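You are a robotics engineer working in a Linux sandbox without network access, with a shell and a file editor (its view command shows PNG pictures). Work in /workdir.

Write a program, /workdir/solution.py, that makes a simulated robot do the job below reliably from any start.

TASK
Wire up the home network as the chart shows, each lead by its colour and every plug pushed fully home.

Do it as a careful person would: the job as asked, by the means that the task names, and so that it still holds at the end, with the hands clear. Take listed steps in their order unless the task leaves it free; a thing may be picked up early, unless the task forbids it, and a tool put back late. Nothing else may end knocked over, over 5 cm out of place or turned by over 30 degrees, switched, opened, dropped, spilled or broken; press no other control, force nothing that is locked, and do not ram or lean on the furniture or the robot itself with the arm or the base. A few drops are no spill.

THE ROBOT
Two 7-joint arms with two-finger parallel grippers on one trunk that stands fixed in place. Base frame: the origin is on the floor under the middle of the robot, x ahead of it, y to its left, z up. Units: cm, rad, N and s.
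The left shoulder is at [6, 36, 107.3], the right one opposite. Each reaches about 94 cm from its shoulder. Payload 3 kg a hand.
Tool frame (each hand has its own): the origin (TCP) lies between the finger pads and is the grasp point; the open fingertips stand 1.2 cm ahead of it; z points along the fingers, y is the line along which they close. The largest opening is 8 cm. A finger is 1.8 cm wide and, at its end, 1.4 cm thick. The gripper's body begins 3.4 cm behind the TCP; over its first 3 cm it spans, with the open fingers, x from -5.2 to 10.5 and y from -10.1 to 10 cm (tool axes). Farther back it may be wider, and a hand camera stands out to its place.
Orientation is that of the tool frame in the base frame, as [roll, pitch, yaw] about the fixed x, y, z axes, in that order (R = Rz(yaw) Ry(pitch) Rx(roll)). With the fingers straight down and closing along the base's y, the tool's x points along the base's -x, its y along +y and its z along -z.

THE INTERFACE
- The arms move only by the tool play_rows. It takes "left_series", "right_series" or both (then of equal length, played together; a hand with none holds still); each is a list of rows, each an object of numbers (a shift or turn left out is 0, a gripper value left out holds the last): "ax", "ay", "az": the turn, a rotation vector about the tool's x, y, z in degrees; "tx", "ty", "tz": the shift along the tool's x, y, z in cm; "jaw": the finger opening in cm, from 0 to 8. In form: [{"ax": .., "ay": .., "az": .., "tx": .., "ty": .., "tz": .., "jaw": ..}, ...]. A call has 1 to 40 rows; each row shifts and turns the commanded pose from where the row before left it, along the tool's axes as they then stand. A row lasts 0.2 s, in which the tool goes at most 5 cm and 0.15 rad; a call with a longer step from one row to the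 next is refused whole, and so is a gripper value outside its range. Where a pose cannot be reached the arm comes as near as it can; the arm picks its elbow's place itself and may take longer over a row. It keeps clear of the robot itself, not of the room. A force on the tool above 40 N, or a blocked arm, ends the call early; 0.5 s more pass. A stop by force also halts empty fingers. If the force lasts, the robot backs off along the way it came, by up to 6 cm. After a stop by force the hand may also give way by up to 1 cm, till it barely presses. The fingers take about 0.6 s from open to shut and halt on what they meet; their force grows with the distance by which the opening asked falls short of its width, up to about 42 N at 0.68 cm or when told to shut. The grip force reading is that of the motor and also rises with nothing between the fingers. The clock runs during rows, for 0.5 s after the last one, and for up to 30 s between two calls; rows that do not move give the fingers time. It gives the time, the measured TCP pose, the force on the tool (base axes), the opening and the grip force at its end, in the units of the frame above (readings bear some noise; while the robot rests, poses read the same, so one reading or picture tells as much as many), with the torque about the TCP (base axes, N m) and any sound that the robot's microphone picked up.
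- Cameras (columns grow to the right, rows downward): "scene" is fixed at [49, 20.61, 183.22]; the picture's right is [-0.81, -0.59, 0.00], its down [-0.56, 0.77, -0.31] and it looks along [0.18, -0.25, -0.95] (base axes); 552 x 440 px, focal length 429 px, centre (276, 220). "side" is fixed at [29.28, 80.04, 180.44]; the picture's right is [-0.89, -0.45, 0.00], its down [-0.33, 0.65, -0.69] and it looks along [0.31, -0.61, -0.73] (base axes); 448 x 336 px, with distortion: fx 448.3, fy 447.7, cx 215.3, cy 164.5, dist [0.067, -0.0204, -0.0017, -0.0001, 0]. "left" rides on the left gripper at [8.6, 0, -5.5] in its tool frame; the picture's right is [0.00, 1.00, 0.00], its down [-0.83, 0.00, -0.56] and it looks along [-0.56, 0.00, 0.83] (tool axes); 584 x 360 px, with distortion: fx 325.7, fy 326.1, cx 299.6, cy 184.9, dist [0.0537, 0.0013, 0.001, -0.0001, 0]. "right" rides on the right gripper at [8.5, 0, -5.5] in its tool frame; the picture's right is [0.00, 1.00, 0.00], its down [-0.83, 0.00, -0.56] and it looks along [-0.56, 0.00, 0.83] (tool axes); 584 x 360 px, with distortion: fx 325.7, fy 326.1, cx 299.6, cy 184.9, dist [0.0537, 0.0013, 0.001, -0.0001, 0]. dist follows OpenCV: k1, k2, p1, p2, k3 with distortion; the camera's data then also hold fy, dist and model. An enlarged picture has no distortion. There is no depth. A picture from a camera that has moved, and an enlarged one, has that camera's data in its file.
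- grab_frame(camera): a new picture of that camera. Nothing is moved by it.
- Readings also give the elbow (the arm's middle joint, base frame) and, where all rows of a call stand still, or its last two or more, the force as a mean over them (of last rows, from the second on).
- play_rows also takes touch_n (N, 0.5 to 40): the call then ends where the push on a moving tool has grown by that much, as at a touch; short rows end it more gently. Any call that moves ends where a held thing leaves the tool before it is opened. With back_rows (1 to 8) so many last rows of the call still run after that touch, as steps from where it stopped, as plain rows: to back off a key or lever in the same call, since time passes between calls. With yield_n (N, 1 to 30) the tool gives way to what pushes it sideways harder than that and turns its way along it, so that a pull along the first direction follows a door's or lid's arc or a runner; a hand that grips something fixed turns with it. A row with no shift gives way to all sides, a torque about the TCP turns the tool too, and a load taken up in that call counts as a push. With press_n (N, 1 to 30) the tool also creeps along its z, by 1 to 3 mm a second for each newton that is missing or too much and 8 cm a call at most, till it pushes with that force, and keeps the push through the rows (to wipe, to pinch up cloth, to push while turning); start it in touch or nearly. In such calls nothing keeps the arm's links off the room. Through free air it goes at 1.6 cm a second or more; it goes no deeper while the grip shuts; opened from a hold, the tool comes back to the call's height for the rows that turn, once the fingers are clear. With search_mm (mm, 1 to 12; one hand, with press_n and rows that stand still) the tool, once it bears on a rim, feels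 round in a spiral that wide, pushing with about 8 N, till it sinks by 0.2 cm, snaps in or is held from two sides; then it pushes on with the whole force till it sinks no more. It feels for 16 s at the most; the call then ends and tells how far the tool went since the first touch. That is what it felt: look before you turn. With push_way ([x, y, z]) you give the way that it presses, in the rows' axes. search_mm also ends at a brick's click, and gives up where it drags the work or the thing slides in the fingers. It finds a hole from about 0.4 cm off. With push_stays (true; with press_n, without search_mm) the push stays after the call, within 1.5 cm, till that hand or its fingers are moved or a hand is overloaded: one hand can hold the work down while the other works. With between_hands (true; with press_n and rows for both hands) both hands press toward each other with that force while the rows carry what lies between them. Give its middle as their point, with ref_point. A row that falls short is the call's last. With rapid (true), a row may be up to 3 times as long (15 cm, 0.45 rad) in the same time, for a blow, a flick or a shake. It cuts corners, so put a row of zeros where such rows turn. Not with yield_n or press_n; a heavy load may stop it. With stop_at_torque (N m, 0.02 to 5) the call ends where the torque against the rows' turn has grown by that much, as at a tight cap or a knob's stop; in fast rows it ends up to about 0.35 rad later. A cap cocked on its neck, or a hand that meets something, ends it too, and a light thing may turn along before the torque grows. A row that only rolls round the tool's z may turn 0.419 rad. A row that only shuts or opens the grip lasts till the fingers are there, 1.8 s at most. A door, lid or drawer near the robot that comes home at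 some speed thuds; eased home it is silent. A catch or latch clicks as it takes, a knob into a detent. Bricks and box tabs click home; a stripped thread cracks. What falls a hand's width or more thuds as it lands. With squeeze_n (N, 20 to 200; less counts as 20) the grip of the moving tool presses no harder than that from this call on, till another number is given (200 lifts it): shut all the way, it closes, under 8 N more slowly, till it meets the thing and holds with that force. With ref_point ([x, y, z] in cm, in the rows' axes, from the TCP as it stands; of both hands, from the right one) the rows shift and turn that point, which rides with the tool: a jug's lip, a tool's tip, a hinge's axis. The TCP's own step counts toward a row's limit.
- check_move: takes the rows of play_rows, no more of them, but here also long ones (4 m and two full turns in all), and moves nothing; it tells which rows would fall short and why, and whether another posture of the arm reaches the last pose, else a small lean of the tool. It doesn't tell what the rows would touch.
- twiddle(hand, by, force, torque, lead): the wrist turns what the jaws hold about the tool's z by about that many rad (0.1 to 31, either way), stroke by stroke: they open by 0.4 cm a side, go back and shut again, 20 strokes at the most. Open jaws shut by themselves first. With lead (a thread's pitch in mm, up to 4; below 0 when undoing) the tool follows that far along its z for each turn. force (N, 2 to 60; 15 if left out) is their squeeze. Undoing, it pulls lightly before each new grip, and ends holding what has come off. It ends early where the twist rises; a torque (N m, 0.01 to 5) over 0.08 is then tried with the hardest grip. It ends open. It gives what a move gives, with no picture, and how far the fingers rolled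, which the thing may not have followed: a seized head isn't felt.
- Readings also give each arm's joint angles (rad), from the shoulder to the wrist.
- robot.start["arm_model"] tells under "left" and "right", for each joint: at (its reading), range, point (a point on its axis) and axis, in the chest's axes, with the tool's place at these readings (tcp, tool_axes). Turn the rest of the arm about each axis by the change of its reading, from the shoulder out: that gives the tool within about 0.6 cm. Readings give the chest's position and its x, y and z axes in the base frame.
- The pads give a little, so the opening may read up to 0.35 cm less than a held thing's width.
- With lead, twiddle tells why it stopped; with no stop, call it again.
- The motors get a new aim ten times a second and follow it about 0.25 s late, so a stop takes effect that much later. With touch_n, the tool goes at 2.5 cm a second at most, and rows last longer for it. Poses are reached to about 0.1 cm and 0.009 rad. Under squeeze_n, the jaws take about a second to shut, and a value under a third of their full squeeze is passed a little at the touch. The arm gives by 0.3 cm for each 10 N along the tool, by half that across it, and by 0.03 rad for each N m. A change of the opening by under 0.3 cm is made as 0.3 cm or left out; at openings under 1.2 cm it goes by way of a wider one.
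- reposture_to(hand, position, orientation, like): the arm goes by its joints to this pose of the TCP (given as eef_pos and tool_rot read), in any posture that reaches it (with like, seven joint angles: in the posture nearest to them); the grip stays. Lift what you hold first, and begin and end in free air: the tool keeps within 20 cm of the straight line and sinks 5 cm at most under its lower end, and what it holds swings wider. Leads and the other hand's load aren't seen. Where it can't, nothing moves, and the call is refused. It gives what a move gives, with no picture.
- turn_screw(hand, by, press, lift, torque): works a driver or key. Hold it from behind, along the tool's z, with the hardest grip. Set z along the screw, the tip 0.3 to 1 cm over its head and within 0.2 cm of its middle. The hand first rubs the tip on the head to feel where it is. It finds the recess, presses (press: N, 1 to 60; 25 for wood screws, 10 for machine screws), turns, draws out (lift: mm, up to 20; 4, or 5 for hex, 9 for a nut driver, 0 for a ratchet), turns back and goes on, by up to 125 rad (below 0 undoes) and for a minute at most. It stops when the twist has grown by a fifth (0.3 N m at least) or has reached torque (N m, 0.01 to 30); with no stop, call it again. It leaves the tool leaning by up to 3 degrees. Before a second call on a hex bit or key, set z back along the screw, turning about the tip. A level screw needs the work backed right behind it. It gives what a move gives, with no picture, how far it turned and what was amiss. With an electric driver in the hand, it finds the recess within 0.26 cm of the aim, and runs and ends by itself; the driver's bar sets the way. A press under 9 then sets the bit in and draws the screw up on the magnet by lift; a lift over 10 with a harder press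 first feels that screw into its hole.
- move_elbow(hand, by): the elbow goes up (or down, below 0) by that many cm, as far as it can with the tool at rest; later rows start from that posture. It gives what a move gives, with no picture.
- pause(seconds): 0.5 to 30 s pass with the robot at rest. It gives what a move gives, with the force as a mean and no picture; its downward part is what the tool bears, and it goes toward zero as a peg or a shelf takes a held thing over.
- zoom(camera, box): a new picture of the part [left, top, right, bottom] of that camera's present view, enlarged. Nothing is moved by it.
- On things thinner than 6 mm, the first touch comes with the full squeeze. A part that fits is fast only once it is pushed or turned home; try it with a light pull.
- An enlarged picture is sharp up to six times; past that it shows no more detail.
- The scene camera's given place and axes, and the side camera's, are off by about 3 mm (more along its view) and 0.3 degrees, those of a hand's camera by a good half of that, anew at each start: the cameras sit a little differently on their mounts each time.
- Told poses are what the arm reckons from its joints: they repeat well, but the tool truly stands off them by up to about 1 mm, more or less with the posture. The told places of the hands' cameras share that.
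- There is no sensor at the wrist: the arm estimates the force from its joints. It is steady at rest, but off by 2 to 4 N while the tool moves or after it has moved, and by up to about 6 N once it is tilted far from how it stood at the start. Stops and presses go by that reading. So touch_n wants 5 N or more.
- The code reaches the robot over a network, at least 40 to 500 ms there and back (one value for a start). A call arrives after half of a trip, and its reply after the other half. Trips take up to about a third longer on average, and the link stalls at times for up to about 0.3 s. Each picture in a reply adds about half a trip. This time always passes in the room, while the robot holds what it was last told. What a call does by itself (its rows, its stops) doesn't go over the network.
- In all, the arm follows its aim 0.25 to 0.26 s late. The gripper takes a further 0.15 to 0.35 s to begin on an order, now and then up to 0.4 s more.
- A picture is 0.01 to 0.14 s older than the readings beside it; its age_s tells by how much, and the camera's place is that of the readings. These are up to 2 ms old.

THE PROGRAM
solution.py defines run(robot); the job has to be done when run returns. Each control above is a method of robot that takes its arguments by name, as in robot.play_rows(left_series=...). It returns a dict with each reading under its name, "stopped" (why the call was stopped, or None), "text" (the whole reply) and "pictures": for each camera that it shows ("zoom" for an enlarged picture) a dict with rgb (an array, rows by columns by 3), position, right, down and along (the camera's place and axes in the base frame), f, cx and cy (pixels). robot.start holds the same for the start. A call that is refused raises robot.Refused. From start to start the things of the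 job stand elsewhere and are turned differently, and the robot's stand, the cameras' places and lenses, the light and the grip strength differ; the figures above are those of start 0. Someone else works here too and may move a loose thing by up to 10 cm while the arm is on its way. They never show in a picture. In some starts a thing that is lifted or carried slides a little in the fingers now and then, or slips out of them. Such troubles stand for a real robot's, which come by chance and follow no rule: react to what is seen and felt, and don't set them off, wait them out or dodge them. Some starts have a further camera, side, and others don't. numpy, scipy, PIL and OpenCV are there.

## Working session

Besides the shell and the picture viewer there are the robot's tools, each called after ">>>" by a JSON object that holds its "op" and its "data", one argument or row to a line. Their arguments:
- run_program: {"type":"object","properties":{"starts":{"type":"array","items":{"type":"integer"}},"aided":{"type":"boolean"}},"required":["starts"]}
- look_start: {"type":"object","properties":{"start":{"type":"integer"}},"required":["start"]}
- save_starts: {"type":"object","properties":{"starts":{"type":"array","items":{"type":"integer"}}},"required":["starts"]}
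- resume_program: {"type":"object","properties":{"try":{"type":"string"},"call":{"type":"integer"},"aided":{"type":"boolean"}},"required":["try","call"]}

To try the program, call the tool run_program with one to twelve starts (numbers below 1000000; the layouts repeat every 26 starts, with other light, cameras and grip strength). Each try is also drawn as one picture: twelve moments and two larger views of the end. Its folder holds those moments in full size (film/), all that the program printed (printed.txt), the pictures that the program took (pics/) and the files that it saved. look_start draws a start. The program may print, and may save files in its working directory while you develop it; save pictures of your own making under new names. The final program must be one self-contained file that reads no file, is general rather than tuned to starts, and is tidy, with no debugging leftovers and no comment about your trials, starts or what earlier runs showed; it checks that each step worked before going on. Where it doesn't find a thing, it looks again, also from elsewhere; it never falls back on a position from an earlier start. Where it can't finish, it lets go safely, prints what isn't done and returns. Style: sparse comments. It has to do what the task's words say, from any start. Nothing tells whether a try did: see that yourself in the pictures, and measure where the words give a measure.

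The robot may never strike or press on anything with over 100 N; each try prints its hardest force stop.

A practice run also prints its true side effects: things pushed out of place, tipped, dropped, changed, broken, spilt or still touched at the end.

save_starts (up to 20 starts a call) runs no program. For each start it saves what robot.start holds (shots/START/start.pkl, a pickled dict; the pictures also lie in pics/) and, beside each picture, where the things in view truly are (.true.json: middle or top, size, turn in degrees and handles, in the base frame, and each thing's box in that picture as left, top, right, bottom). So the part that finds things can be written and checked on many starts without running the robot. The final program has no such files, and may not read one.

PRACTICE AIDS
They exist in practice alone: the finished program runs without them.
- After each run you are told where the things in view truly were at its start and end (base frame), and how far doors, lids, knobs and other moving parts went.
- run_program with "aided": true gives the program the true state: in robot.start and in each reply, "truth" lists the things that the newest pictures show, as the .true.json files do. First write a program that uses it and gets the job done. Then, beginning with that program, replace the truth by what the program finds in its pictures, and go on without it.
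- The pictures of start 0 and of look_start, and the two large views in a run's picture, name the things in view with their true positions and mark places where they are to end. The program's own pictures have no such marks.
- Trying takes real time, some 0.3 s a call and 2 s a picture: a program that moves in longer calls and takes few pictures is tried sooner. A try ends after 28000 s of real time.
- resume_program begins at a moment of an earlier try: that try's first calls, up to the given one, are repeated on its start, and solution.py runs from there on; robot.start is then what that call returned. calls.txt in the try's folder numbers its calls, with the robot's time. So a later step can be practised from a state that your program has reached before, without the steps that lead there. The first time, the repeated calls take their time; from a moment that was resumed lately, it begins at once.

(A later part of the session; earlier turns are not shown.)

View /workdir/v/a.png

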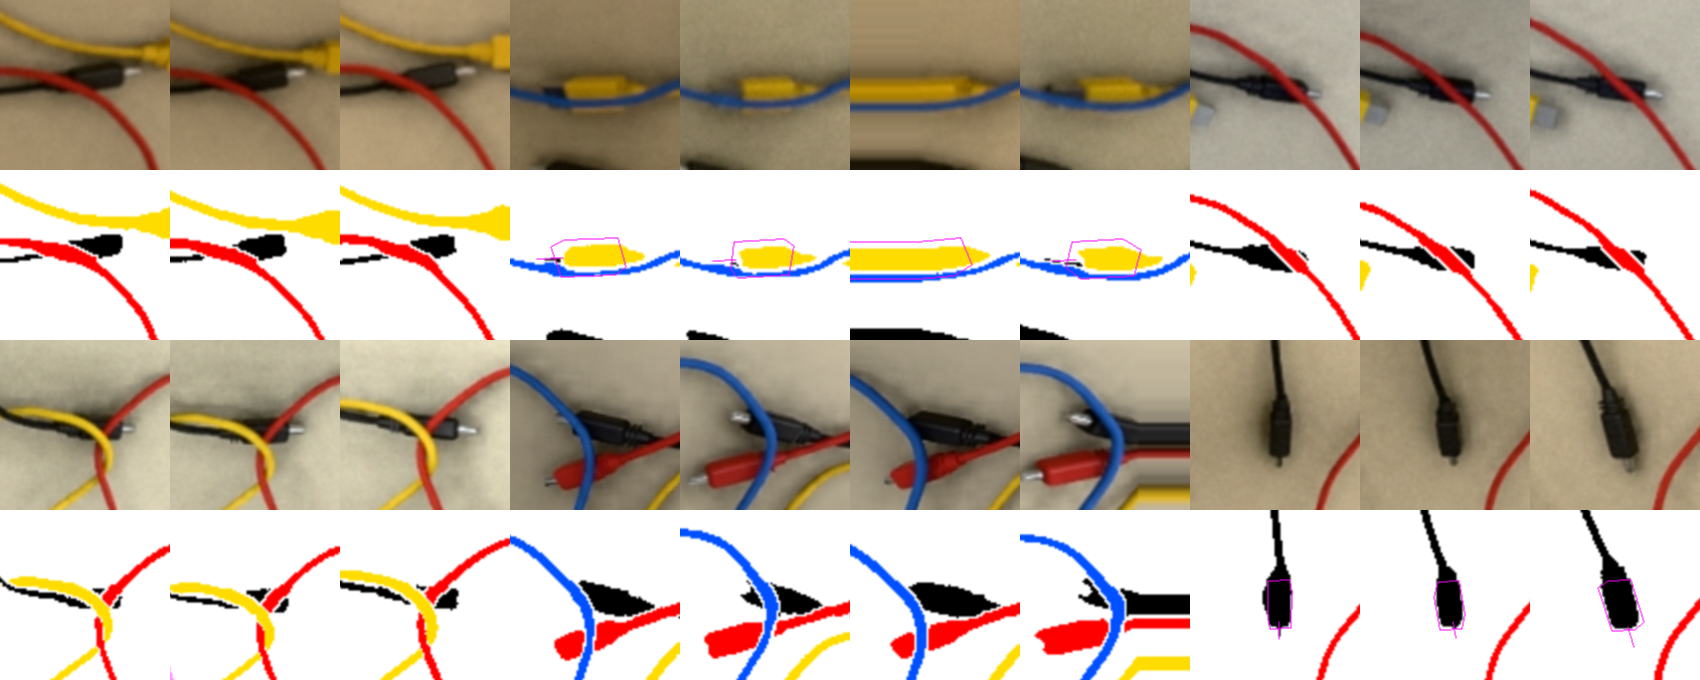

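```bash
cd /workdir; cat parts/35_scene.py parts/40_rig.py parts/50_plan.py
```

```text
@dataclass
class Strand:
    """A lead's cord as seen from a free end: its points, and how far each lies behind the plug."""
    points: np.ndarray
    behind: np.ndarray
    thin: np.ndarray

    def ways(self, chosen):
        """The cord's direction toward the free end at the chosen points."""
        close = (np.abs(self.behind - self.behind[chosen, None]) < 1.4) & (
            np.linalg.norm(self.points - self.points[chosen, None], axis=2) < 1.8)
        weights = close * (self.behind - (close @ self.behind / close.sum(1))[:, None])
        return unit(1e-9 - weights @ self.points)


class Scene:
    """The leads as a set of pictures shows them."""

    def __init__(self, views, bench, chart, seated, loops=None):
        self.views, self.bench = views, bench
        self.shapes = {colour: SHAPES[kind] for colour, kind in zip(chart, PORT_KINDS)}
        self.seated = {i: Plug(chart[i], self.shapes[chart[i]], Frame(bench.ports[i])) for i in seated}
        self.cords, self.radii, self.found = {}, {}, {}
        for view in views:
            bench.mark_murk(view)
        for colour in COLOURS:
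            points, radii = trace_lead(views, colour, bench)
            beside = np.concatenate([np.zeros((0, 3))] + (list(self.cords.values()) if colour == 'black' else []))
            keep = true_pieces(points, radii, beside, bench)
            self.cords[colour], self.radii[colour] = points[keep], radii[keep]
        self.loops = [self.loop(c) for c in COLOURS if len(self.anchors(c)) == 2] if loops is None else loops

    def loop(self, colour):
        """The sides of the area that a fully plugged lead encloses with the devices."""
        ends = np.concatenate([anchor.point(np.array([-5.0, 5.0])) for anchor in self.anchors(colour)])
        cord = self.cords[colour][np.linalg.norm(self.cords[colour] - ends.mean(0), axis=1) < 22]
        return ConvexHull(np.concatenate([ends, cord])[:, :2]).equations

    def enclosure(self, points):
        """How deep points lie in each closed loop."""
        depths = [-(points[..., :2] @ sides[:, :2].T + sides[:, 2]).max(-1) for sides in self.loops]
        return np.array(depths + [np.full(points.shape[:-1], -9.0)])

    def anchors(self, colour):
        return [plug for plug in self.seated.values() if plug.colour == colour]

    def plugs(self, colour):
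        if colour not in self.found:
            anchors = self.anchors(colour)
            wanted = len(anchors) < 2 and len(self.cords[colour])
            self.found[colour] = loose_plugs(self.views, colour, self.shapes[colour], self.cords[colour],
                                             self.radii[colour], anchors) if wanted else []
        return self.found[colour]

    def shows_hole(self, port):
        place = self.bench.ports[port][None]
        clear = [view for view in self.views if not flagged(view.blind, view.project(place)[0], True)[0]]
        return any(port_response(view, place, PORT_KINDS[port], Y)[0] > 0.4 for view in clear)

    def shows_cord(self, port):
        plug = self.seated[port]
        return np.linalg.norm(self.cords[plug.colour] - plug.point(-5.0), axis=1).min(initial=9) < 3

    def clutter(self, colours):
        """Balls (x, y, z, radius) that cover those leads."""
        balls = [np.zeros((0, 4))]
        for colour in colours:
            balls.append(np.c_[self.cords[colour], np.clip(self.radii[colour], CORD_RADIUS, 0.7)])
            for plug in self.plugs(colour):
                balls.append(np.c_[plug.point(np.arange(-2.0, 0.7, 0.4)), np.full(7, plug.shape.width / 2)])
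        return np.concatenate(balls)

    def strand(self, colour, plug=None):
        """The cord, across hidden stretches, from a loose plug on or else from the loosest end that shows."""
        points = self.cords[colour]
        graph = neighbour_graph(points[:, :2], 1.2).maximum(minimum_spanning_tree(neighbour_graph(points[:, :2], 5.0)))
        if plug:
            start, first = plug.middle, -plug.shape.body / 2 - BOOT
        else:
            known = [p.middle for p in self.anchors(colour) + self.plugs(colour)] or [points.mean(0)]
            spans = dijkstra(graph, False, cKDTree(points).query(known[0])[1])
            start, first = points[np.argmax(np.where(np.isfinite(spans), spans, 0))], 3.0
        behind = first + dijkstra(graph, False, cKDTree(points[:, :2]).query(start[:2])[1])
        joined = np.isfinite(behind)
        return Strand(points[joined], behind[joined], self.radii[colour][joined] < 0.4)

    def refreshed(self, colour, strand):
        """The part of an earlier strand that these pictures show again."""
        points = self.cords[colour]
        gaps, nearest = cKDTree(strand.points[:, :2]).query(points[:, :2])
        same = gaps < 1.0
        return Strand(points[same], strand.behind[nearest[same]], self.radii[colour][same] < 0.4)

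    def clearance(self, poses, points):
        """How near points of the tool frame come to the devices and the seated plugs at each pose."""
        boxes = self.bench.devices + [((8, self.bench.ports[-1, 1], 0), (30, self.bench.ports[0, 1], 18))]
        boxes += [(plug.tail * (1, 1, 0) - 0.8 * Y, plug.pose.origin + (0, 0.8, 0.6)) for plug in self.seated.values()]
        nearest = np.full(len(poses), 3.0)
        for batch in batches(len(poses)):
            placed = poses[batch, None, :3] + points @ hand_axes(poses[batch]).transpose(0, 2, 1)
            low, high = placed.min(1), placed.max(1)
            for box in boxes:
                near = np.all((high > np.subtract(box[0], 3)) & (low < np.add(box[1], 3)), 1)
                nearest[batch[near]] = np.minimum(nearest[batch[near]], box_distance(placed[near], *box).min(1))
        return nearest


def rows_along(start, path, step, swing=7.5):
    """Rows that lead the tool from pose to pose, in steps of at most step cm and swing degrees."""
    rows = []
    for a, b in zip([start] + list(path), path):
        count = int(np.ceil(max(np.linalg.norm((b - a)[:3]) / step, np.linalg.norm((b - a)[3:]) / swing, 1)))
        frames = [hand_frame(pose) for pose in np.linspace(a, b, count + 1)]
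        for old, new in zip(frames, frames[1:]):
            change = old.inverse() @ new
            values = np.r_[change.origin, Rotation.from_matrix(change.axes).as_rotvec(degrees=True)]
            rows.append(dict(zip(('tx', 'ty', 'tz', 'ax', 'ay', 'az'), values.tolist())))
        rows.append({})
    return rows


class Rig:
    """Both arms and their cameras, with poses in the world frame. clicks counts plugs heard snapping in, less those that popped out."""

    def __init__(self, robot):
        self.robot = robot
        self.world = Frame()
        self.reading = robot.start
        self.clicks = 0
        self.popped_at = np.zeros(3)
        self.headings = dict.fromkeys(HANDS, 0.0)
        self.eyes = {hand: Frame() for hand in HANDS}
        chest = Frame(robot.start['chest position'], np.transpose(robot.start['chest axes']))
        self.shoulders = {hand: chest.out(robot.start['arm_model'][hand]['point'][1]) for hand in HANDS}

    def frame(self, hand):
        axes = Rotation.from_euler('xyz', self.reading[hand + '_tool_rot']).as_matrix()
        return self.world.inverse() @ Frame(self.reading[hand + '_eef_pos'], axes)

    def pose(self, hand):
        return hand_pose(self.frame(hand), self.headings[hand])

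    def shoulder(self, hand):
        return self.world.into(self.shoulders[hand])

    def width(self, hand):
        return self.reading[hand + '_width']

    def play(self, series, **options):
        self.reading = self.robot.play_rows(**{hand + '_series': rows for hand, rows in series.items()}, **options)
        heard = str(self.reading.get('heard'))
        self.clicks += heard.count('snap') - heard.count('pop')
        if 'pop' in heard:
            self.popped_at = min((self.frame(hand).origin for hand in HANDS), key=lambda place: place[2])
        return not self.reading['stopped'] and 'out of reach' not in self.reading['text']

    def move(self, paths, step=4.0, jaws=None, **options):
        """Leads each hand through its poses and tells whether all went through."""
        series = {hand: rows_along(self.pose(hand), path, step) for hand, path in paths.items()}
        for hand, jaw in (jaws or {}).items():
            series[hand][0]['jaw'] = float(jaw)
        count = max(map(len, series.values()))
        series = {hand: rows + [{}] * (count - len(rows)) for hand, rows in series.items()}
        for part in batches(count, 20):
            done = self.play({hand: [rows[i] for i in part] for hand, rows in series.items()}, **options)
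            self.headings = {hand: self.pose(hand)[3] for hand in HANDS}
            if not done:
                return False
        return True

    def set_jaw(self, hand, opening):
        self.play({hand: [{'jaw': float(opening)}]})

    def push(self, hand, step):
        """Pushes toward the devices as hard as the arm allows."""
        bearing = max(-self.reading[hand + '_contact_force'][0], 0)
        row = dict(zip(('tx', 'ty', 'tz'), (step * self.frame(hand).axes[0]).tolist()))
        self.play({hand: [row] * int(2.2 / step)}, touch_n=max(FIRM - bearing, 8))

    def awkward(self, hand):
        """Whether the elbow has swung far to one side."""
        return abs(self.reading[hand + '_joint angles'][2]) > 1.1

    def reposture(self, hand, pose):
        """Goes to the pose with the elbow up, as at the start."""
        goal = self.world @ hand_frame(pose)
        try:
            self.reading = self.robot.reposture_to(hand=hand, position=goal.origin.tolist(), like=self.robot.start[hand + '_joint angles'],
                                                   orientation=Rotation.from_matrix(goal.axes).as_euler('xyz').tolist())
            self.headings[hand] = pose[3]
        except self.robot.Refused:
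            pass

    def passable(self, hand, path):
        rows = [row for row in rows_along(self.pose(hand), path, 30, 30) if row]
        return 'every row is in reach' in self.robot.check_move(**{hand + '_series': rows})['text']

    def look(self, hand):
        view = View(self.robot.grab_frame(camera=hand)['pictures'][hand], self.world)
        view.hand = hand
        view.pose = view.pose @ self.eyes[hand]
        view.mark_fingers(self.frame(hand), self.width(hand))
        return view

    def look_from(self, middle, stations):
        """Pictures from both hands, held either side of the middle at each (ahead, apart, height, tilt)."""
        views = []
        for ahead, apart, height, tilt in stations:
            self.move({hand: [np.r_[middle + (ahead, SIDES[hand] * apart, height), 0, tilt, 0]] for hand in HANDS})
            views += [self.look(hand) for hand in HANDS]
        return views


@dataclass
class Grip:
    """A way to take hold of a lead: by a plug's body or, with a strand, by its cord."""
    cost: float
    hand: str
    pose: np.ndarray
    opening: float
    colour: str
    port: int
    plug: Plug = None
    strand: Strand = None
    behind: float = 0.0
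    flip: float = 0.0
    skew: float = 0.0
    direct: bool = False


def shell(boxes, spacing):
    """Points all over the faces of boxes."""
    points = []
    for low, high in boxes:
        grid = lattice(*(np.linspace(a, b, int((b - a) / spacing) + 2) for a, b in zip(low, high))).reshape(-1, 3)
        points.append(grid[box_distance(grid, low, high) > -1e-6])
    return np.concatenate(points)


def hand_points(opening):
    return np.concatenate([shell(finger_boxes(opening), 1.5), shell(HAND_BOXES, 1.5), shell([WRIST_BOX], 3), CAMERA_CORNERS])


def tip_drop(tilt):
    """How far the fingertips reach below the TCP."""
    return 1.2 * np.cos(np.radians(tilt)) + 0.9 * np.abs(np.sin(np.radians(tilt)))


def beyond(value, limit):
    return np.maximum(value - limit, 0)


def finger_room(poses, openings, balls, counted=True):
    """How far the balls keep from where the fingers come down, and from the gap between them."""
    offsets = balls[:, :2] - poses[:, None, :2]
    cos, sin = (f(np.radians(poses[:, 3:4])) for f in (np.cos, np.sin))
    ahead = np.abs(offsets[..., 0] * cos + offsets[..., 1] * sin - 0.15) - 1.15
    aside = np.abs(offsets[..., 1] * cos - offsets[..., 0] * sin) - openings[:, None] / 2
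    counted = counted & (balls[:, 2] + balls[:, 3] > (poses[:, 2] - tip_drop(poses[:, 4]))[:, None] + 0.2)
    return [np.where(counted, np.maximum(ahead, aside - thick) - balls[:, 3], 3).min(1, initial=3) for thick in (1.4, 0)]


class Planner:
    """Weighs the ways to take hold of a lead, and where to lay it down."""

    def __init__(self, rig, scene, misses):
        self.rig, self.scene, self.misses = rig, scene, misses
        self.bench = scene.bench

    def strain(self, hand, poses):
        """The cost of holding these poses: nothing well within the arm's reach, endless beyond it."""
        wrist = poses[:, :3] - WRIST_LENGTH * hand_axes(poses)[:, :, 2] - self.rig.shoulder(hand)
        stretch = np.linalg.norm(wrist, axis=1)
        twist = SIDES[hand] * (poses[:, 3] - heading_of(wrist))
        cost = 0.01 * stretch + 0.25 * beyond(stretch, 74) + 0.06 * beyond(twist, 100) + 0.08 * beyond(-SIDES[hand] * wrist[:, 1], 42)
        return np.where((stretch < 79.5) & (twist < 122) & (twist > -185), cost, np.inf)

    def crowding(self, poses, openings, margin):
        """The cost of coming near the devices and the seated plugs, and of trying again what has missed."""
        clear = np.zeros(len(poses))
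        for opening in np.unique(openings):
            clear[openings == opening] = self.scene.clearance(poses[openings == opening], hand_points(opening))
        cost = np.where(clear > margin, 2.5 * beyond(margin + 0.5, clear), np.inf)
        for miss in self.misses:
            cost += 2.5 * np.exp(-(((poses - miss) / (1.5, 1.5, 9, 25, 25, 9)) ** 2).sum(1))
        return cost

    def seat_pose(self, port, held):
        """The hand's pose with the held plug home in the port."""
        return hand_pose(Frame(self.bench.ports[port]) @ held.inverse(), 0)

    def body_grips(self, plug, port):
        tilts, backs, gaps = lattice((-10, 0, 10, 15, 20, 25, 30), (1.9, 2.2, 2.5, 2.8), (0.7, 1.1, 1.6)).reshape(-1, 3).T
        tilts = np.minimum(tilts + plug.pitch, 31)
        places = plug.point(-backs)
        heights = np.maximum(places[:, 2] + 0.8, tip_drop(tilts) + TIP_GAP)
        poses = np.c_[places[:, :2], heights, np.full(len(tilts), plug.heading), tilts, np.zeros(len(tilts))]
        openings = plug.shape.width + gaps
        own = self.scene.clutter([plug.colour])
        own = own[box_distance(plug.pose.into(own[:, :3]), (-8, -1.5, -3), (2, 1.5, 3)) > 0]
        balls = np.concatenate([own, self.scene.clutter(c for c in COLOURS if c != plug.colour)])
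        landing, between = finger_room(poses, openings, balls)
        cameras = poses[:, None, :3] + CAMERA_CORNERS @ hand_axes(poses).transpose(0, 2, 1)
        under_camera = cKDTree(balls[:, :3]).query(cameras)[0].min(1)
        cost = (self.crowding(poses, openings, 0.4) + 5 * beyond(0.35, landing) + 12 * beyond(0.1, between)
                + 2 * beyond(1.0, under_camera) + 0.03 * np.abs(tilts - 12) + np.abs(backs - 2.1) + 2 * beyond(1.3, gaps) ** 2
                + 0.06 * beyond(abs(plug.pitch), 8) + 2 * beyond(0.5, self.bench.inland(places)))
        seats = np.array([self.seat_pose(port, hand_frame(pose).inverse() @ plug.pose) for pose in poses])
        seating = self.crowding(seats, np.full(len(seats), plug.shape.width + 1.0), 0.25)
        grips = []
        for hand, direct in itertools.product(HANDS, (True, False)):
            total = cost + self.strain(hand, poses) + (seating + self.strain(hand, seats) if direct else DETOUR)
            best = np.argmin(total)
            grips.append(Grip(total[best], hand, poses[best], openings[best], plug.colour, port, plug, direct=direct))
        return grips

    def pinches(self, colour, strand, plug, port):
        farthest = CORD_LENGTH - (11 if self.scene.anchors(colour) else 5)
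        usable = np.flatnonzero(strand.thin & (strand.behind > 0.6) & (strand.behind < farthest) & (strand.points[:, 2] < 5)
                                & (self.bench.inland(strand.points) > 0.3))
        chosen = usable[np.unique(np.round(np.log(strand.behind[usable] + 2) / 0.13), return_index=True)[1]]
        if not len(chosen):
            return []
        spots, skews, flips, tilts = lattice(np.arange(len(chosen)), (-66, -56, -45, -32, -17, 0, 17, 32, 45, 56, 66),
                                             (0, 180), (5, 15, 25)).reshape(-1, 4).T
        places, behind, ways = strand.points[chosen][spots], strand.behind[chosen][spots], strand.ways(chosen)[spots]
        heights = tip_drop(tilts) + np.where(places[:, 2] > 1.5, places[:, 2] - 1.3, 0)
        poses = np.c_[places[:, :2], heights, wrap(heading_of(ways) + skews + flips), tilts, np.zeros(len(tilts))]
        slant = np.radians(np.abs(skews))
        openings = np.minimum((1.8 * np.sin(slant) + 1.6) / np.cos(slant), 8.0)
        own = np.c_[strand.points, np.where(strand.thin, CORD_RADIUS, 0.6)]
        balls = np.concatenate([own, self.scene.clutter(c for c in COLOURS if c != colour)])
        counted = np.ones((len(poses), len(balls)), bool)
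        counted[:, :len(own)] = (np.abs(strand.behind - behind[:, None]) > 5) | (strand.behind < -0.9)
        landing, between = np.hstack([finger_room(poses[b], openings[b], balls, counted[b]) for b in batches(len(poses))])
        cost = (DETOUR + 0.22 * behind + 0.03 * np.abs(skews) + 0.12 * beyond(np.abs(skews), 45) + 0.02 * tilts + 0.004 * flips
                + 0.008 * np.abs(poses[:, 3]) + 8 * beyond(0.4, landing) + 12 * beyond(0.2, between) + 4 * np.abs(ways[:, 2])
                + 1.5 * beyond(places[:, 2], 1.0) + 5 * np.clip(self.scene.enclosure(places).max(0) + 1, 0, 1))
        hopeful = np.minimum(*(self.strain(hand, poses) for hand in HANDS)) + cost < 25
        cost[~hopeful] = np.inf
        cost[hopeful] += self.crowding(poses[hopeful], openings[hopeful], 0.4) if hopeful.any() else 0
        grips = []
        for hand in HANDS:
            total = cost + self.strain(hand, poses)
            best = np.argmin(total)
            grips.append(Grip(total[best], hand, poses[best], openings[best], colour, port, plug, strand,
                              behind[best], flips[best], skews[best]))
        return grips

    def resting_pose(self, grip):
        """Where to let go, so that the plug comes to lie in the open and within reach of a hand that reaches its port."""
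        natural = wrap(grip.plug.heading if grip.plug else grip.pose[3] + grip.flip - grip.skew)
        stiff = 1 / (1 + (grip.behind / 8) ** 2)
        xs, ys, shares = lattice(np.arange(-24, -9, 1.0), grip.pose[1] + np.arange(-24, 25, 1.5), (0.35, 0.55, 0.8)).reshape(-1, 3).T
        pointing = np.clip(natural, -110, 110) * shares
        headings = grip.pose[3] - grip.skew + stiff * (pointing - natural)
        tilt = grip.pose[4]
        poses = np.c_[xs, ys, np.full(len(xs), tip_drop(tilt) + 0.6), headings, np.full(len(xs), tilt), np.zeros(len(xs))]
        places = poses[:, :3] * (1, 1, 0)
        length = grip.behind + 2.5 if grip.strand else 0.9
        end = grip.plug.middle if grip.plug else grip.strand.points[np.argmin(grip.strand.behind)]
        sprung = np.array([along(h) for h in pointing + 0.4 * (natural - pointing)])
        ways = unit(stiff * sprung + (1 - stiff) * unit(end * (1, 1, 0) - places + 1e-6))
        middles = places + length * ways
        balls = self.scene.clutter(c for c in COLOURS if c != grip.colour)
        gaps = cKDTree(balls[:, :2]).query(np.stack([middles - 1.2 * ways, middles + 0.5 * ways], 1)[..., :2])[0].min(1)
        later = np.c_[middles[:, :2], np.full(len(xs), 1.5), heading_of(ways), np.full(len(xs), 15), np.zeros(len(xs))]
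        seat = np.r_[self.bench.ports[grip.port] + (-2.2, 0, 0.9), 0, 15, 0][None]
        travel = np.linalg.norm(places[:, :2] - grip.pose[:2], axis=1)
        depths = self.scene.enclosure(np.linspace(grip.pose[:3], places, 8))
        leaves_loop = ((depths.max(1) > 0) & (depths[:, -1] < 2.8)).any(0)
        cost = (self.strain(grip.hand, poses) + np.minimum(*(self.strain(h, later) + self.strain(h, seat) for h in HANDS)).clip(0, 12)
                + 1.2 * beyond(3.5, gaps) + 0.08 * travel + 0.6 * beyond(5, travel) + (12 if grip.strand else 3) * leaves_loop
                + 0.02 * np.abs(middles[:, 1] - seat[0, 1]) + 0.7 * beyond(middles[:, 0], -13)
                + 1.0 * beyond(8, self.bench.inland(middles)) + 0.8 * beyond(7, self.bench.inland(places)) + 1.5 * shares)
        for anchor in self.scene.anchors(grip.colour):
            slack = max(CORD_LENGTH - 5 - grip.behind, np.linalg.norm(grip.pose[:3] - anchor.tail))
            cost += 2 * beyond(np.linalg.norm(places - anchor.tail, axis=1), slack)
        best = np.argsort(cost)[:60]
        best = best[np.argmin(cost[best] + self.crowding(poses[best], np.full(len(best), 3.0), 0.6))]
        under = balls[np.linalg.norm(balls[:, :2] - poses[best, :2], axis=1) < 3.2]
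        return poses[best] + np.r_[0, 0, (under[:, 2] + under[:, 3] - 0.4).max(initial=0), 0, 0, 0]

    def tipping_arcs(self, plug, heading):
        """For a plug on its narrow side: the paths on which one fingertip rolls it over, the roomier first."""
        angles = np.radians(np.arange(0, 76, 15))
        aside = plug.shape.height / 2 - 0.5 * np.cos(angles) + plug.shape.width * np.sin(angles) - TIPPING_OPENING / 2
        up = 0.5 * np.sin(angles) + plug.shape.width * np.cos(angles) + tip_drop(0) - 0.12
        balls = self.scene.clutter(c for c in COLOURS if c != plug.colour)
        arcs = []
        for way in (along(heading + 90), along(heading - 90)):
            arc = np.c_[plug.middle * (1, 1, 0) + np.outer(aside, way) + np.outer(up, UP), np.tile((heading, 0, 0), (len(up), 1))]
            if self.scene.clearance(arc, hand_points(TIPPING_OPENING)).min() > 0.5:
                arcs.append((np.linalg.norm(balls[:, :3] - plug.middle - 2 * way, axis=1).min(initial=9), arc))
        return [arc for room, arc in sorted(arcs, key=lambda pair: -pair[0]) if room > 1.5 and plug.middle[2] < 1.2]

    def passage(self, start, goal, height, load):
        """A path over the top from start to goal, at the given height or as much above it as the devices ask for."""
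        tilts = [min(pose[4], 12) if abs(start[3] - goal[3]) > 50 else pose[4] for pose in (start, goal)]
        for level, draw_back in itertools.product(height + np.arange(0, 12, 2.0), (False, True)):
            path = [changed(start, z=level), changed(start, x=min(start[0], -12) if draw_back else start[0], z=level, tilt=tilts[0]),
                    changed(goal, z=level, tilt=tilts[1]), changed(goal, z=level)]
            poses = np.concatenate([np.linspace(a, b, 12) for a, b in zip(path, path[1:])])
            margin = min(1.0, self.scene.clearance(np.array([path[0], path[-1]]), load).min() - 0.1)
            if self.scene.clearance(poses, load).min() > max(margin, 0.3):
                break
        return path + [goal]
```

```bash
cd /workdir; cat parts/60_job.py; cat dev/t11.py dev/miss.py dev/dbg.py
```

```text
# Camera stations: ahead of a middle, to either side of it, height, tilt.
SURVEY = ((-8, 27, 25, 8), (-8, 38, 15, 18), (-8, 15, 15, 18))
CHART_STATIONS = ((-25, 15, 40, 32), (-18, 20, 34, 36), (-30, 15, 45, 28))
OVERVIEW = ((-22, 15, 26, -7), (-27, 26, 24, -12), (-14, 36, 28, -14))
# Where the overview's middle goes when nothing could be found to take.
ELSEWHERE = ((0, 0, 0), (-7, 9, 0), (5, -9, 2), (-9, -5, -5), (3, 5, -4))
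MOST_STEPS = 60


class Job:
    def __init__(self, robot):
        self.rig = Rig(robot)
        self.bench = None
        self.chart = None
        self.seated = set()
        self.setbacks = dict.fromkeys(COLOURS, 0)
        self.misses = []
        self.redone = set()

    def survey(self):
        """Finds the ports and makes the row frame the world."""
        rig = self.rig
        ahead, level = lead_area([View(picture, Frame()) for picture in rig.robot.start['pictures'].values()])
        views = []
        for shift in (0, -8, 6):
            views += rig.look_from(np.array([ahead + shift, 0, level]), SURVEY)
            ports = find_ports(views, level)
            if ports is not None:
                break
        else:
            raise Stuck('the ports were not found')
        rig.world, ports, rig.eyes = calibrate(views, ports)
        middle = (ports[0] + ports[-1]) / 2 * Y
        chart_views = rig.look_from(middle, CHART_STATIONS[:1])
        views = rig.look_from(middle, OVERVIEW)
        self.bench = Bench(ports, views)
        self.chart = self.agreed_chart(chart_views)
        return views

    def agreed_chart(self, views):
        charts = []
        for station in CHART_STATIONS[1:] + (None,):
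            charts += filter(None, (read_chart(view, self.bench) for view in views))
            for chart in charts:
                if charts.count(chart) > 1:
                    return chart
            views = self.rig.look_from(self.bench.middle, [station]) if station else []
        raise Stuck('the chart could not be read')

    def scene(self, views, loops=None):
        return Scene(views, self.bench, self.chart, self.seated, loops)

    def open_ports(self, colour):
        return [i for i, c in enumerate(self.chart) if c == colour and i not in self.seated]

    def free_ends(self, scene, colour):
        """Each loose plug of a lead with its port; the plug is None where it doesn't show."""
        ports, plugs = self.open_ports(colour), sorted(scene.plugs(colour), key=lambda plug: -plug.middle[1])
        if len(plugs) == 1 and len(ports) == 2 and plugs[0].middle[1] < scene.cords[colour][:, 1].mean():
            ports.reverse()
        return list(zip(plugs + [None], ports))

    def covering(self, scene, colour):
        """The cost of closing this lead's loop over the loose plugs of others."""
        left, right = (self.bench.ports[i, 1] for i, c in enumerate(self.chart) if c == colour)
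        places = [plug.middle for c in COLOURS if c != colour for plug in scene.plugs(c)]
        return sum(4 + 4 * beyond(x, -11) for x, y, _ in places if right - 2 < y < left + 2 and x > -17)

    def choose(self, scene):
        """The cheapest next grip. What lies near the devices goes first, since plugged leads would cover it."""
        planner = Planner(self.rig, scene, self.misses)
        ends = []
        for colour in COLOURS:
            for plug, port in self.free_ends(scene, colour) if len(scene.cords[colour]) else []:
                wait = 2.5 * self.setbacks[colour] - scene.cords[colour][:, 0].mean()
                wait += self.covering(scene, colour) - 9 if scene.anchors(colour) else 0
                wait += 0.03 * abs(plug.middle[1] - self.bench.ports[port, 1]) - 2.5 * beyond(plug.middle[0], -7) if plug else 1.2
                ends.append((wait, colour, plug, port))
        best, least = None, np.inf
        for wait, *end in sorted(ends, key=lambda end: end[0]):
            grip = self.best_grip(planner, *end) if wait < least else None
            rank = wait + 0.3 * grip.cost + 3 * beyond(grip.cost, 9.5) if grip else np.inf
            if rank < least:
                best, least = grip, rank
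        return best

    def best_grip(self, planner, colour, plug, port, strand=None):
        """The cheapest grip on that end of a lead which the arm can get to."""
        grips = planner.body_grips(plug, port) if plug and strand is None else []
        if not any(grip.direct and grip.cost < DETOUR for grip in grips):
            grips += planner.pinches(colour, strand or planner.scene.strand(colour, plug), plug, port)
        for grip in grips:
            grip.cost += 0 if grip.direct else self.setbacks[colour]
        for grip in sorted(grips, key=lambda grip: grip.cost):
            if np.isfinite(grip.cost) and self.rig.passable(grip.hand, self.route(planner, grip)):
                return grip
        return None

    def route(self, planner, grip):
        path = [changed(grip.pose, z=14, tilt=0), changed(grip.pose, z=8), grip.pose]
        if grip.direct:
            seat = planner.seat_pose(grip.port, hand_frame(grip.pose).inverse() @ grip.plug.pose)
            path += [changed(grip.pose, z=9, tilt=10), changed(seat, x=-7, z=9, tilt=10), seat]
        return path

    def parked(self, hand):
        return np.r_[-16, self.rig.shoulder(hand)[1] + 18 * SIDES[hand], 28, 0, -10, 0]

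    def close_up(self, grip, scene):
        """Two pictures from just above the grip; the hand stays over it."""
        rig, hand = self.rig, grip.hand
        aside = along(grip.pose[3] + 90)
        aside *= 7 * np.sign(aside @ (rig.shoulder(hand) - grip.pose[:3]))
        first = changed(grip.pose + np.r_[aside, 0, 0, 0], z=14, tilt=0)
        paths = {h: [first if h == hand else self.parked(h)] for h in HANDS}
        for h in HANDS:
            if rig.pose(h)[2] < 13:
                paths[h].insert(0, changed(rig.pose(h), z=14, tilt=0))
        rig.move(paths, jaws={hand: 8})
        views = [rig.look(hand)]
        rig.move({hand: [changed(grip.pose, z=14, tilt=0), changed(grip.pose, z=grip.pose[2] + 7)]})
        return self.scene(views + [rig.look(hand)], scene.loops)

    def confirm(self, grip, scene):
        """Looks closely and plans the grip anew, since the lead may have been moved."""
        for _ in range(3):
            near = self.close_up(grip, scene)
            planner, earlier = Planner(self.rig, near, self.misses), grip
            if grip.strand:
                grip = self.best_grip(planner, grip.colour, grip.plug, grip.port, near.refreshed(grip.colour, grip.strand))
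            else:
                plugs = sorted(near.plugs(grip.colour), key=lambda plug: np.linalg.norm(plug.middle - earlier.plug.middle))
                found = plugs and np.linalg.norm(plugs[0].middle - grip.plug.middle) < 6
                grip = self.best_grip(planner, grip.colour, plugs[0], grip.port) if found else None
            if grip is None:
                return None
            if grip.hand == earlier.hand and np.linalg.norm((grip.pose - earlier.pose)[:2]) < 4.5:
                return grip
        return None

    def take(self, grip, planner):
        """Closes the fingers on the lead and tells whether they hold it."""
        rig, hand, pose = self.rig, grip.hand, grip.pose
        above = changed(pose, z=pose[2] + 7)
        path = [above] if abs(rig.pose(hand)[3] - pose[3]) < 20 else planner.passage(rig.pose(hand), above, above[2], hand_points(8))
        if not rig.move({hand: path + [changed(pose, z=pose[2] + 2.2)]}, 3.0, {hand: grip.opening}):
            return False
        on_table = pose[2] < tip_drop(pose[4]) + 0.3
        if rig.move({hand: [changed(pose, z=pose[2] + 0.4 * on_table)]}, 0.5, touch_n=8) and on_table:
            rig.move({hand: [changed(pose, z=tip_drop(pose[4]) - 0.6)]}, 0.12, touch_n=6)
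        if rig.pose(hand)[2] > pose[2] + (0.6 if grip.strand is None else 0.45):
            return False
        if rig.reading['stopped']:
            rig.move({hand: [changed(pose, z=rig.pose(hand)[2] + (0.04 if grip.strand else TIP_GAP))]})
        rig.set_jaw(hand, 0)
        return self.holds(grip)

    def holds(self, grip):
        low, high = CORD_SPAN if grip.strand else grip.plug.shape.span
        return low < self.rig.width(grip.hand) < high

    def let_go(self, hand):
        """Opens the fingers a little and lifts them clear; a cord that has caught them is given slack."""
        rig = self.rig
        rig.set_jaw(hand, min(max(rig.width(hand) + 1.2, 2.2), 8))
        for _ in range(4):
            pose = rig.pose(hand)
            clear = changed(pose - np.r_[along(pose[3]), 0, 0, 0], z=pose[2] + 3)
            if rig.move({hand: [clear, changed(clear, z=max(clear[2], 11))]}, 2.5, touch_n=SNAG):
                break
            rig.move({hand: [changed(rig.pose(hand), x=min(pose[0] + 3, -8), z=max(pose[2], 4))]}, 1.0, touch_n=SNAG)
        rig.move({hand: [changed(rig.pose(hand), z=max(rig.pose(hand)[2], 15), tilt=0)]}, 2.5)

    def draw_out(self, grip):
        """Pulls the held plug straight back if it sits in a port."""
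        if not grip.strand and np.linalg.norm(self.bench.ports - grip.plug.pose.origin, axis=1).min() < 1.5:
            self.rig.move({grip.hand: [self.rig.pose(grip.hand) - np.r_[2.5 * X, 0, 0, 0]]}, 0.3)

    def lay_down(self, grip, planner):
        """Brings the held end into the open, or as far toward there as the cord goes."""
        rig, hand = self.rig, grip.hand
        start, goal = rig.pose(hand), planner.resting_pose(grip)
        balls = planner.scene.clutter(c for c in COLOURS if c != grip.colour)
        on_the_way = cKDTree(np.linspace(start[:2], goal[:2], 20)).query(balls[:, :2])[0] < 4
        height = max(tip_drop(start[4]) + (balls[on_the_way, 2] + 1.3).max(initial=1.5), start[2] + 0.5, goal[2])
        if not rig.move({hand: planner.passage(start, goal, height, hand_points(1.5))}, 1.8, touch_n=SNAG):
            back = (start - rig.pose(hand))[:3] * (1, 1, 0)
            rig.move({hand: [rig.pose(hand) + np.r_[back * 2 / max(np.linalg.norm(back), 2), 0, 0, 0]]}, 1.0, touch_n=SNAG)

    def on_its_side(self, grip):
        """Whether the fingers have closed on the broad faces of a flat plug."""
        return not grip.strand and abs(self.rig.width(grip.hand) + 0.1 - grip.plug.shape.height) < 0.12

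    def tip_over(self, grip, planner):
        """Rolls the held plug onto its broad face; where there is no room for that, it is moved first."""
        rig, hand = self.rig, grip.hand
        pose = rig.pose(hand)
        middle = pose[:3] * (1, 1, 0) + (grip.plug.middle - pose[:3]) @ along(pose[3]) * along(pose[3]) + grip.plug.middle * UP
        plug = Plug(grip.colour, grip.plug.shape, plug_pose(grip.plug.shape, middle, pose[3]))
        arcs = planner.tipping_arcs(plug, pose[3])
        if not arcs:
            return self.lay_down(grip, planner)
        arc = arcs[(self.setbacks[grip.colour] - 1) % len(arcs)]
        rig.set_jaw(hand, TIPPING_OPENING)
        if rig.move({hand: [changed(pose, z=4), changed(arc[0], z=4), changed(arc[0], z=arc[0, 2] + 0.4)]}, 1.0, touch_n=SNAG):
            rig.move({hand: arc}, 0.25, touch_n=2 * SNAG)

    def plug_in(self, grip, planner):
        """Carries the plug to its port and pushes it home."""
        rig, hand = self.rig, grip.hand
        tool = rig.frame(hand)
        way = unit(tool.axes.T @ grip.plug.pose.axes[:, 0] * (1, 0, 1))
        held = Frame(tool.into(grip.plug.pose.origin) * (1, 0, 1), np.c_[way, Y, np.cross(way, Y)])
        seat = planner.seat_pose(grip.port, held)
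        nose = grip.plug.shape.nose
        load = np.concatenate([hand_points(1.5), held.out(shell([((-3, -0.7, -0.6), (nose, 0.7, 0.6))], 1.5))])
        before = changed(seat, x=seat[0] - nose - 2.5)
        self.draw_out(grip)
        may_snag = (planner.scene.enclosure(planner.scene.cords[grip.colour]) > -1).any()
        guard = {'touch_n': SNAG} if may_snag else {}
        if not rig.move({hand: planner.passage(rig.pose(hand), before, 8.0, load)}, 2.5, **guard):
            return False
        clicks = rig.clicks
        for search, step in ((4, 0.06), (8, 0.15)):
            if not self.holds(grip):
                break
            rig.move({hand: [changed(seat, x=seat[0] - nose - 0.6)]}, 0.5, touch_n=8)
            rig.play({hand: [{}] * 5}, press_n=28, search_mm=search, push_way=rig.frame(hand).axes[0].tolist())
            if rig.clicks <= clicks and rig.pose(hand)[0] > seat[0] - nose + 0.2 and self.holds(grip):
                rig.push(hand, step)
            if rig.clicks > clicks:
                return True
            rig.move({hand: [changed(rig.pose(hand), x=before[0]), before]}, 1.0)
        return False

    def step(self, grip, scene):
        colour = grip.colour
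        self.setbacks[colour] += 1
        planned, grip = grip, self.confirm(grip, scene)
        if grip is None:
            self.misses.append(planned.pose)
            return
        planner = Planner(self.rig, scene, self.misses)
        if not self.take(grip, planner):
            if self.on_its_side(grip):
                self.tip_over(grip, planner)
            else:
                self.misses.append(grip.pose)
        elif grip.direct and self.plug_in(grip, planner):
            self.seated.add(grip.port)
            self.setbacks[colour] = 0
        elif self.rig.width(grip.hand) > 0.1:
            self.lay_down(grip, planner)
        self.let_go(grip.hand)

    def make_room(self, scene):
        """Unplugs the finished lead that hangs nearest to a loose plug; it is plugged in again once that is out of the way."""
        ends = [plug.middle for colour in COLOURS for plug in scene.plugs(colour)]
        ports = [port for port in self.seated - self.redone if not self.open_ports(self.chart[port])]
        if not ends or not ports:
            return
        port = min(ports, key=lambda port: np.linalg.norm(ends - scene.seated[port].tail, axis=1).min())
        self.redone.add(port)
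        planner = Planner(self.rig, Scene(scene.views, self.bench, self.chart, self.seated - {port}), self.misses)
        grip = min(planner.body_grips(scene.seated[port], port), key=lambda grip: grip.cost)
        if np.isfinite(grip.cost):
            self.seated.remove(port)
            self.close_up(grip, scene)
            if self.take(grip, planner):
                self.draw_out(grip)
                self.lay_down(grip, planner)
            self.let_go(grip.hand)

    def review(self, views):
        """Forgets plugs that have come out. One that popped may still sit in its port, so plugs are redone till the sounds add up."""
        rig, scene = self.rig, self.scene(views)
        self.seated -= set(filter(scene.shows_hole, self.seated))
        while rig.clicks < len(self.seated) and self.seated - self.redone:
            suspect = min(self.seated - self.redone,
                          key=lambda port: (scene.shows_cord(port), abs(self.bench.ports[port, 1] - rig.popped_at[1])))
            self.seated.remove(suspect)
            self.redone.add(suspect)
        return scene if self.seated == set(scene.seated) else self.scene(views)

    def mend_postures(self):
        for hand in filter(self.rig.awkward, HANDS):
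            self.rig.move({h: [self.parked(h)] for h in HANDS})
            self.rig.reposture(hand, self.parked(hand))

    def overview(self, shift):
        rig = self.rig
        rig.move({hand: [changed(rig.pose(hand), z=max(rig.pose(hand)[2], 22), tilt=0)] for hand in HANDS}, jaws=dict.fromkeys(HANDS, 8))
        self.mend_postures()
        return rig.look_from(self.bench.middle + shift, OVERVIEW)

    def carry_out(self):
        views, poor_rounds = self.survey(), 0
        for _ in range(MOST_STEPS):
            scene = self.review(views)
            if len(self.seated) == len(PORT_KINDS):
                return
            self.mend_postures()
            grip = self.choose(scene)
            poor_rounds = 0 if grip and grip.cost < DESPERATE else poor_rounds + 1
            if poor_rounds > 12 and not grip:
                raise Stuck('no way was found to take hold of the remaining leads')
            if poor_rounds % 5 == 4:
                self.make_room(scene)
            elif grip:
                self.step(grip, scene)
            views = self.overview(ELSEWHERE[poor_rounds % len(ELSEWHERE)])
        raise Stuck('too many attempts failed')

    def give_up(self, trouble):
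        """Says what is left, sets down whatever is held and takes the hands away."""
        print(f'Not done, because {trouble}. Ports still to be plugged, counted from the left:',
              ', '.join(str(port + 1) for port in range(len(PORT_KINDS)) if port not in self.seated))
        for hand in HANDS:
            if self.bench and self.rig.pose(hand)[2] < 13:
                if self.rig.width(hand) < 2:
                    self.rig.move({hand: [changed(self.rig.pose(hand), z=2)]}, 0.5, touch_n=6)
                self.let_go(hand)


def run(robot):
    job = Job(robot)
    try:
        job.carry_out()
    except (Stuck, robot.Refused) as trouble:
        job.give_up(trouble)
import sys; sys.path.insert(0,'/workdir/dev')
from lib import *
import lib
old=lib.best_plug
def bp(views,colour,shape,middle):
    p=old(views,colour,shape,middle); print('  seed',middle,'->',p.middle,round(p.heading),round(p.pitch),round(p.misfit,3)); lib.LAST.append(p); return p
lib.best_plug=bp; lib.LAST=[]
ims=[]
for a in sys.argv[1:]:
    d,i,c,x,y=a.split(':'); R=Run('data/'+d); sc=R.scene(int(i)); print(a); lib.LAST.clear(); sc.plugs(c); q=np.array([float(x),float(y),.6])
    for v in sc.views:
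        uv=v.project(q)[0].astype(int)
        if not v.shows(uv,5): continue
        im=cv2.resize(v.rgb[...,::-1].astype(np.uint8),None,fx=2,fy=2); m=cv2.resize(maskim(v),None,fx=2,fy=2)
        for p in lib.LAST: draw_plug(m,v,p,k=2)
        cr=lambda a: cv2.getRectSubPix(a,(170,170),tuple(map(float,uv*2)))
        ims.append(np.vstack([cr(im),cr(m)]))
mont(ims,10,'/workdir/v/a.png',1)
"""Overview scenes where the present code misses a loose plug or gets its heading badly wrong."""
import sys; sys.path.insert(0,'/workdir/dev')
from lib import *
for d in sys.argv[1:]:
    R=Run(d); out=[]; n=0
    for i,S in enumerate(R.scenes):
        if len(S['views'])<4 or len(S['seated'])==10: continue
        sc=R.scene(i); T={(t[0],tuple(t[1].round(0))):t for v in sc.views for t in v.truth}; seen=[]
        for t in T.values():
            if t[1][0]>-2.2 and t[1][2]>3.5 or any(np.linalg.norm(t[1]-s)<1 for s in seen): continue
            seen.append(t[1]); n+=1
            ps=[p for p in sc.plugs(t[0]) if np.linalg.norm(p.middle-t[1])<2]
            if not ps: out.append('%d:%s:%.0f:%.0f'%(i,t[0],*t[1][:2]))
            elif abs(wrap(2*(ps[0].heading-t[2])))>50: out.append('H%d:%s:%.0f:%.0f'%(i,t[0],*t[1][:2]))
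        for c in COLOURS:
            for p in sc.plugs(c):
                if not any(t[0]==c and np.linalg.norm(p.middle-t[1])<2.5 for t in T.values()): out.append('G%d:%s:%.0f:%.0f'%(i,c,*p.middle[:2]))
    print(d[5:],n,' '.join(out),flush=True)
import pickle, time, traceback
np.set_printoptions(precision=2, suppress=True, linewidth=250)
_S = dict(n=0, truth={}, t0=time.time(), steps=[], scenes=[])
_log = open('log.txt', 'w')
def log(*a): print(*a, file=_log, flush=True)
def _dump(): pickle.dump({k: _S[k] for k in _S if k in ('scenes', 'looks', 'cal')}, open('dbg.pkl', 'wb'))
_S['looks'] = {}
def _fr(f): return (f.origin, f.axes)
class _Robot:
    def __init__(s, r): s.r = r; s.start = r.start; s.Refused = r.Refused
    def __getattr__(s, name):
        def f(**k):
            _S['n'] += 1
            out = getattr(s.r, name)(**k)
            _S['last'] = out
            if name != 'play_rows' and out.get('heard'): log('  HEARD', name, out['heard'])
            return out
        return f
def _truth(rig):
    o = []
    for t in _S['last'].get('truth') or []:
        if 'plug' in t['name']:
            o.append((t['name'].split()[0], rig.world.into(t['centre']), wrap(t['yaw'] + 90), t['tilt'], np.array(t['foot_top_z']) - rig.world.origin[2]))
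    return o
def _wrap(cls, name, after=None, before=None):
    old = getattr(cls, name)
    def new(self, *a, **k):
        if before: before(self, *a, **k)
        r = old(self, *a, **k)
        if after: after(self, r, *a, **k)
        return r
    setattr(cls, name, new)
def _play(rig, r, series, **o):
    L = rig.reading
    if len(series) == 1 or not r:
        for h in series:
            log('   #%d t%.0f' % (_S['n'], L['time_s']), h[0], len(series[h]), rig.pose(h), 'w', L[h + '_width'], 'F', np.array(L[h + '_contact_force']).round(0), {k: v for k, v in o.items() if k != 'push_way'} or '', (L['stopped'] or '')[:60 if 'touch_n' in o else 160], 'SHORT' * ('out of reach' in L['text']), L.get('heard') or '',
                'q%.1f,%.1f,%.1f' % tuple(L[h + '_joint angles'][:3]))
    if 'search_mm' in o: log('      TEXT', [l for l in L['text'].splitlines() if 'touch' in l or 'search' in l or 'felt' in l])
_wrap(Rig, 'play', _play)
def _look(rig, v, hand):
    v.n = _S['n']; v.truth = _truth(rig)
    _S['looks'][v.n] = dict(hand=hand, tool=_fr(rig.frame(hand)), width=rig.width(hand), truth=v.truth, raw=_S['last'].get('truth'))
    if rig.width(hand) < 2:
        T = [t for t in v.truth if np.linalg.norm(t[1] - rig.frame(hand).origin) < 5]
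        log('   #%d inhand' % v.n, [(t[0], t[1], t[1] - rig.frame(hand).origin, t[2], t[3]) for t in T])
_wrap(Rig, 'look', _look)
_wrap(Rig, 'passable', lambda rig, r, hand, path: r or log('   impassable', hand, path[2], _S['last']['text'][:200].replace('\n', ' ')))
def _scene(job, sc, views, loops=None):
    _S['cal'] = dict(row=_fr(job.rig.world), places=job.bench.ports, eyes={h: _fr(e) for h, e in job.rig.eyes.items()}, table=job.bench.table, chart=job.chart, shoulders=job.rig.shoulders)
    _S['scenes'].append(dict(views=[v.n for v in views], seated=set(job.seated), setbacks=dict(job.setbacks), misses=list(job.misses)))
    T = {(t[0], tuple(t[1].round(0))): t for v in views for t in v.truth}
    o = []
    for c in COLOURS:
        for p in sc.plugs(c):
            m = p.point((p.shape.nose - p.shape.body - BOOT) / 2)
            t = min([t for t in T.values() if t[0] == c], key=lambda t: np.linalg.norm(t[1] - m), default=None)
            e = (m - t[1]) @ turn(UP, t[2]) if t else np.zeros(3)
            eh, ep = (wrap(p.heading - t[2]), abs(p.pitch) - abs(90 - t[3])) if t else (0, 0)
            bad = np.abs(e).max() > (0.5 if len(views) > 2 else 0.25) or abs(eh) > 8 or abs(ep) > 7
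            o.append('%s(%.0f,%.0f,%.1f h%.0f p%.0f m%.2f%s)' % (c[:3], *p.middle, p.heading, p.pitch, p.misfit, ' ERR %.1f,%.1f,%.1f,%.0f,%.0f' % (*e, eh, ep) if bad else ''))
    missing = [(t[0], t[1].round(0)) for t in T.values() if len(views) > 2 and not any(np.linalg.norm(p.middle - t[1]) < 2 for p in sc.plugs(t[0]) + sc.anchors(t[0]))]
    log('SCENE' if len(views) > 2 else '  near', len(_S['scenes']) - 1, '#%d' % views[0].n, 'r%.0f' % (time.time() - _S['t0']), sorted(job.seated), ' '.join(o), ('MISSING', missing) if missing else '')
    _dump()
_wrap(Job, 'scene', _scene)
def _g(g): return g and '%s %s port%d %s cost%.1f %s open%.1f behind%.1f flip%d' % (g.colour, 'direct' if g.direct else 'pinch' if g.strand else 'body', g.port, g.hand, g.cost, g.pose[:5].round(1), g.opening, g.behind, g.flip)
_wrap(Job, 'choose', lambda j, r, *a: log('  CHOOSE', _g(r)))
_wrap(Job, 'confirm', lambda j, r, *a: (log('  CONFIRM', _g(r)), _S['steps'].append(' %s%s' % (r.colour[:3], r.port if r.direct else '~') if r else ' ?')))
_wrap(Job, 'take', lambda j, r, *a: (log('  TAKE', r), r or _S['steps'].append('!take')))
_wrap(Job, 'plug_in', lambda j, r, *a: (log('  PLUGIN', r), r or _S['steps'].append('!plug')))
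_wrap(Planner, 'resting_pose', lambda j, r, *a: log('  REST', r))
_wrap(Rig, 'reposture', lambda rig, r, hand, pose: (log('  REPOSTURE', hand, np.array(rig.reading[hand + '_joint angles']), _S['last']['text'][:100].replace('\n', ' ')), _S['steps'].append(' Q')))
def _rev0(j, *a): _S['was'] = set(j.seated)
def _rev(j, r, *a):
    for port in _S['was'] - j.seated: log('  UNSEATED', port, 'clicks', j.rig.clicks, j.redone); _S['steps'].append(' U%d' % port)
_wrap(Job, 'review', _rev, _rev0)
_wrap(Job, 'make_room', lambda j, r, *a: (log('  MADEROOM', j.redone), _S['steps'].append(' ROOM')))
_wrap(Job, 'tip_over', lambda j, r, *a: (log('  TIPPED'), _S['steps'].append('!tip')))
_wrap(Rig, 'push', lambda j, r, *a: (log('  PUSHED'), _S['steps'].append('+')))
_wrap(Job, 'let_go', None, lambda j, *a: log('  LETGO'))
_wrap(Job, 'plug_in', lambda j, r, g, *a: r or j.rig.look(g.hand))
_run = run
def run(robot):
    try:
        _run(_Robot(robot))
    except Exception:
        log(traceback.format_exc()); print(traceback.format_exc()[-500:])
    _dump()
    print(''.join(_S['steps']), 'real %.0f' % (time.time() - _S['t0']))
```

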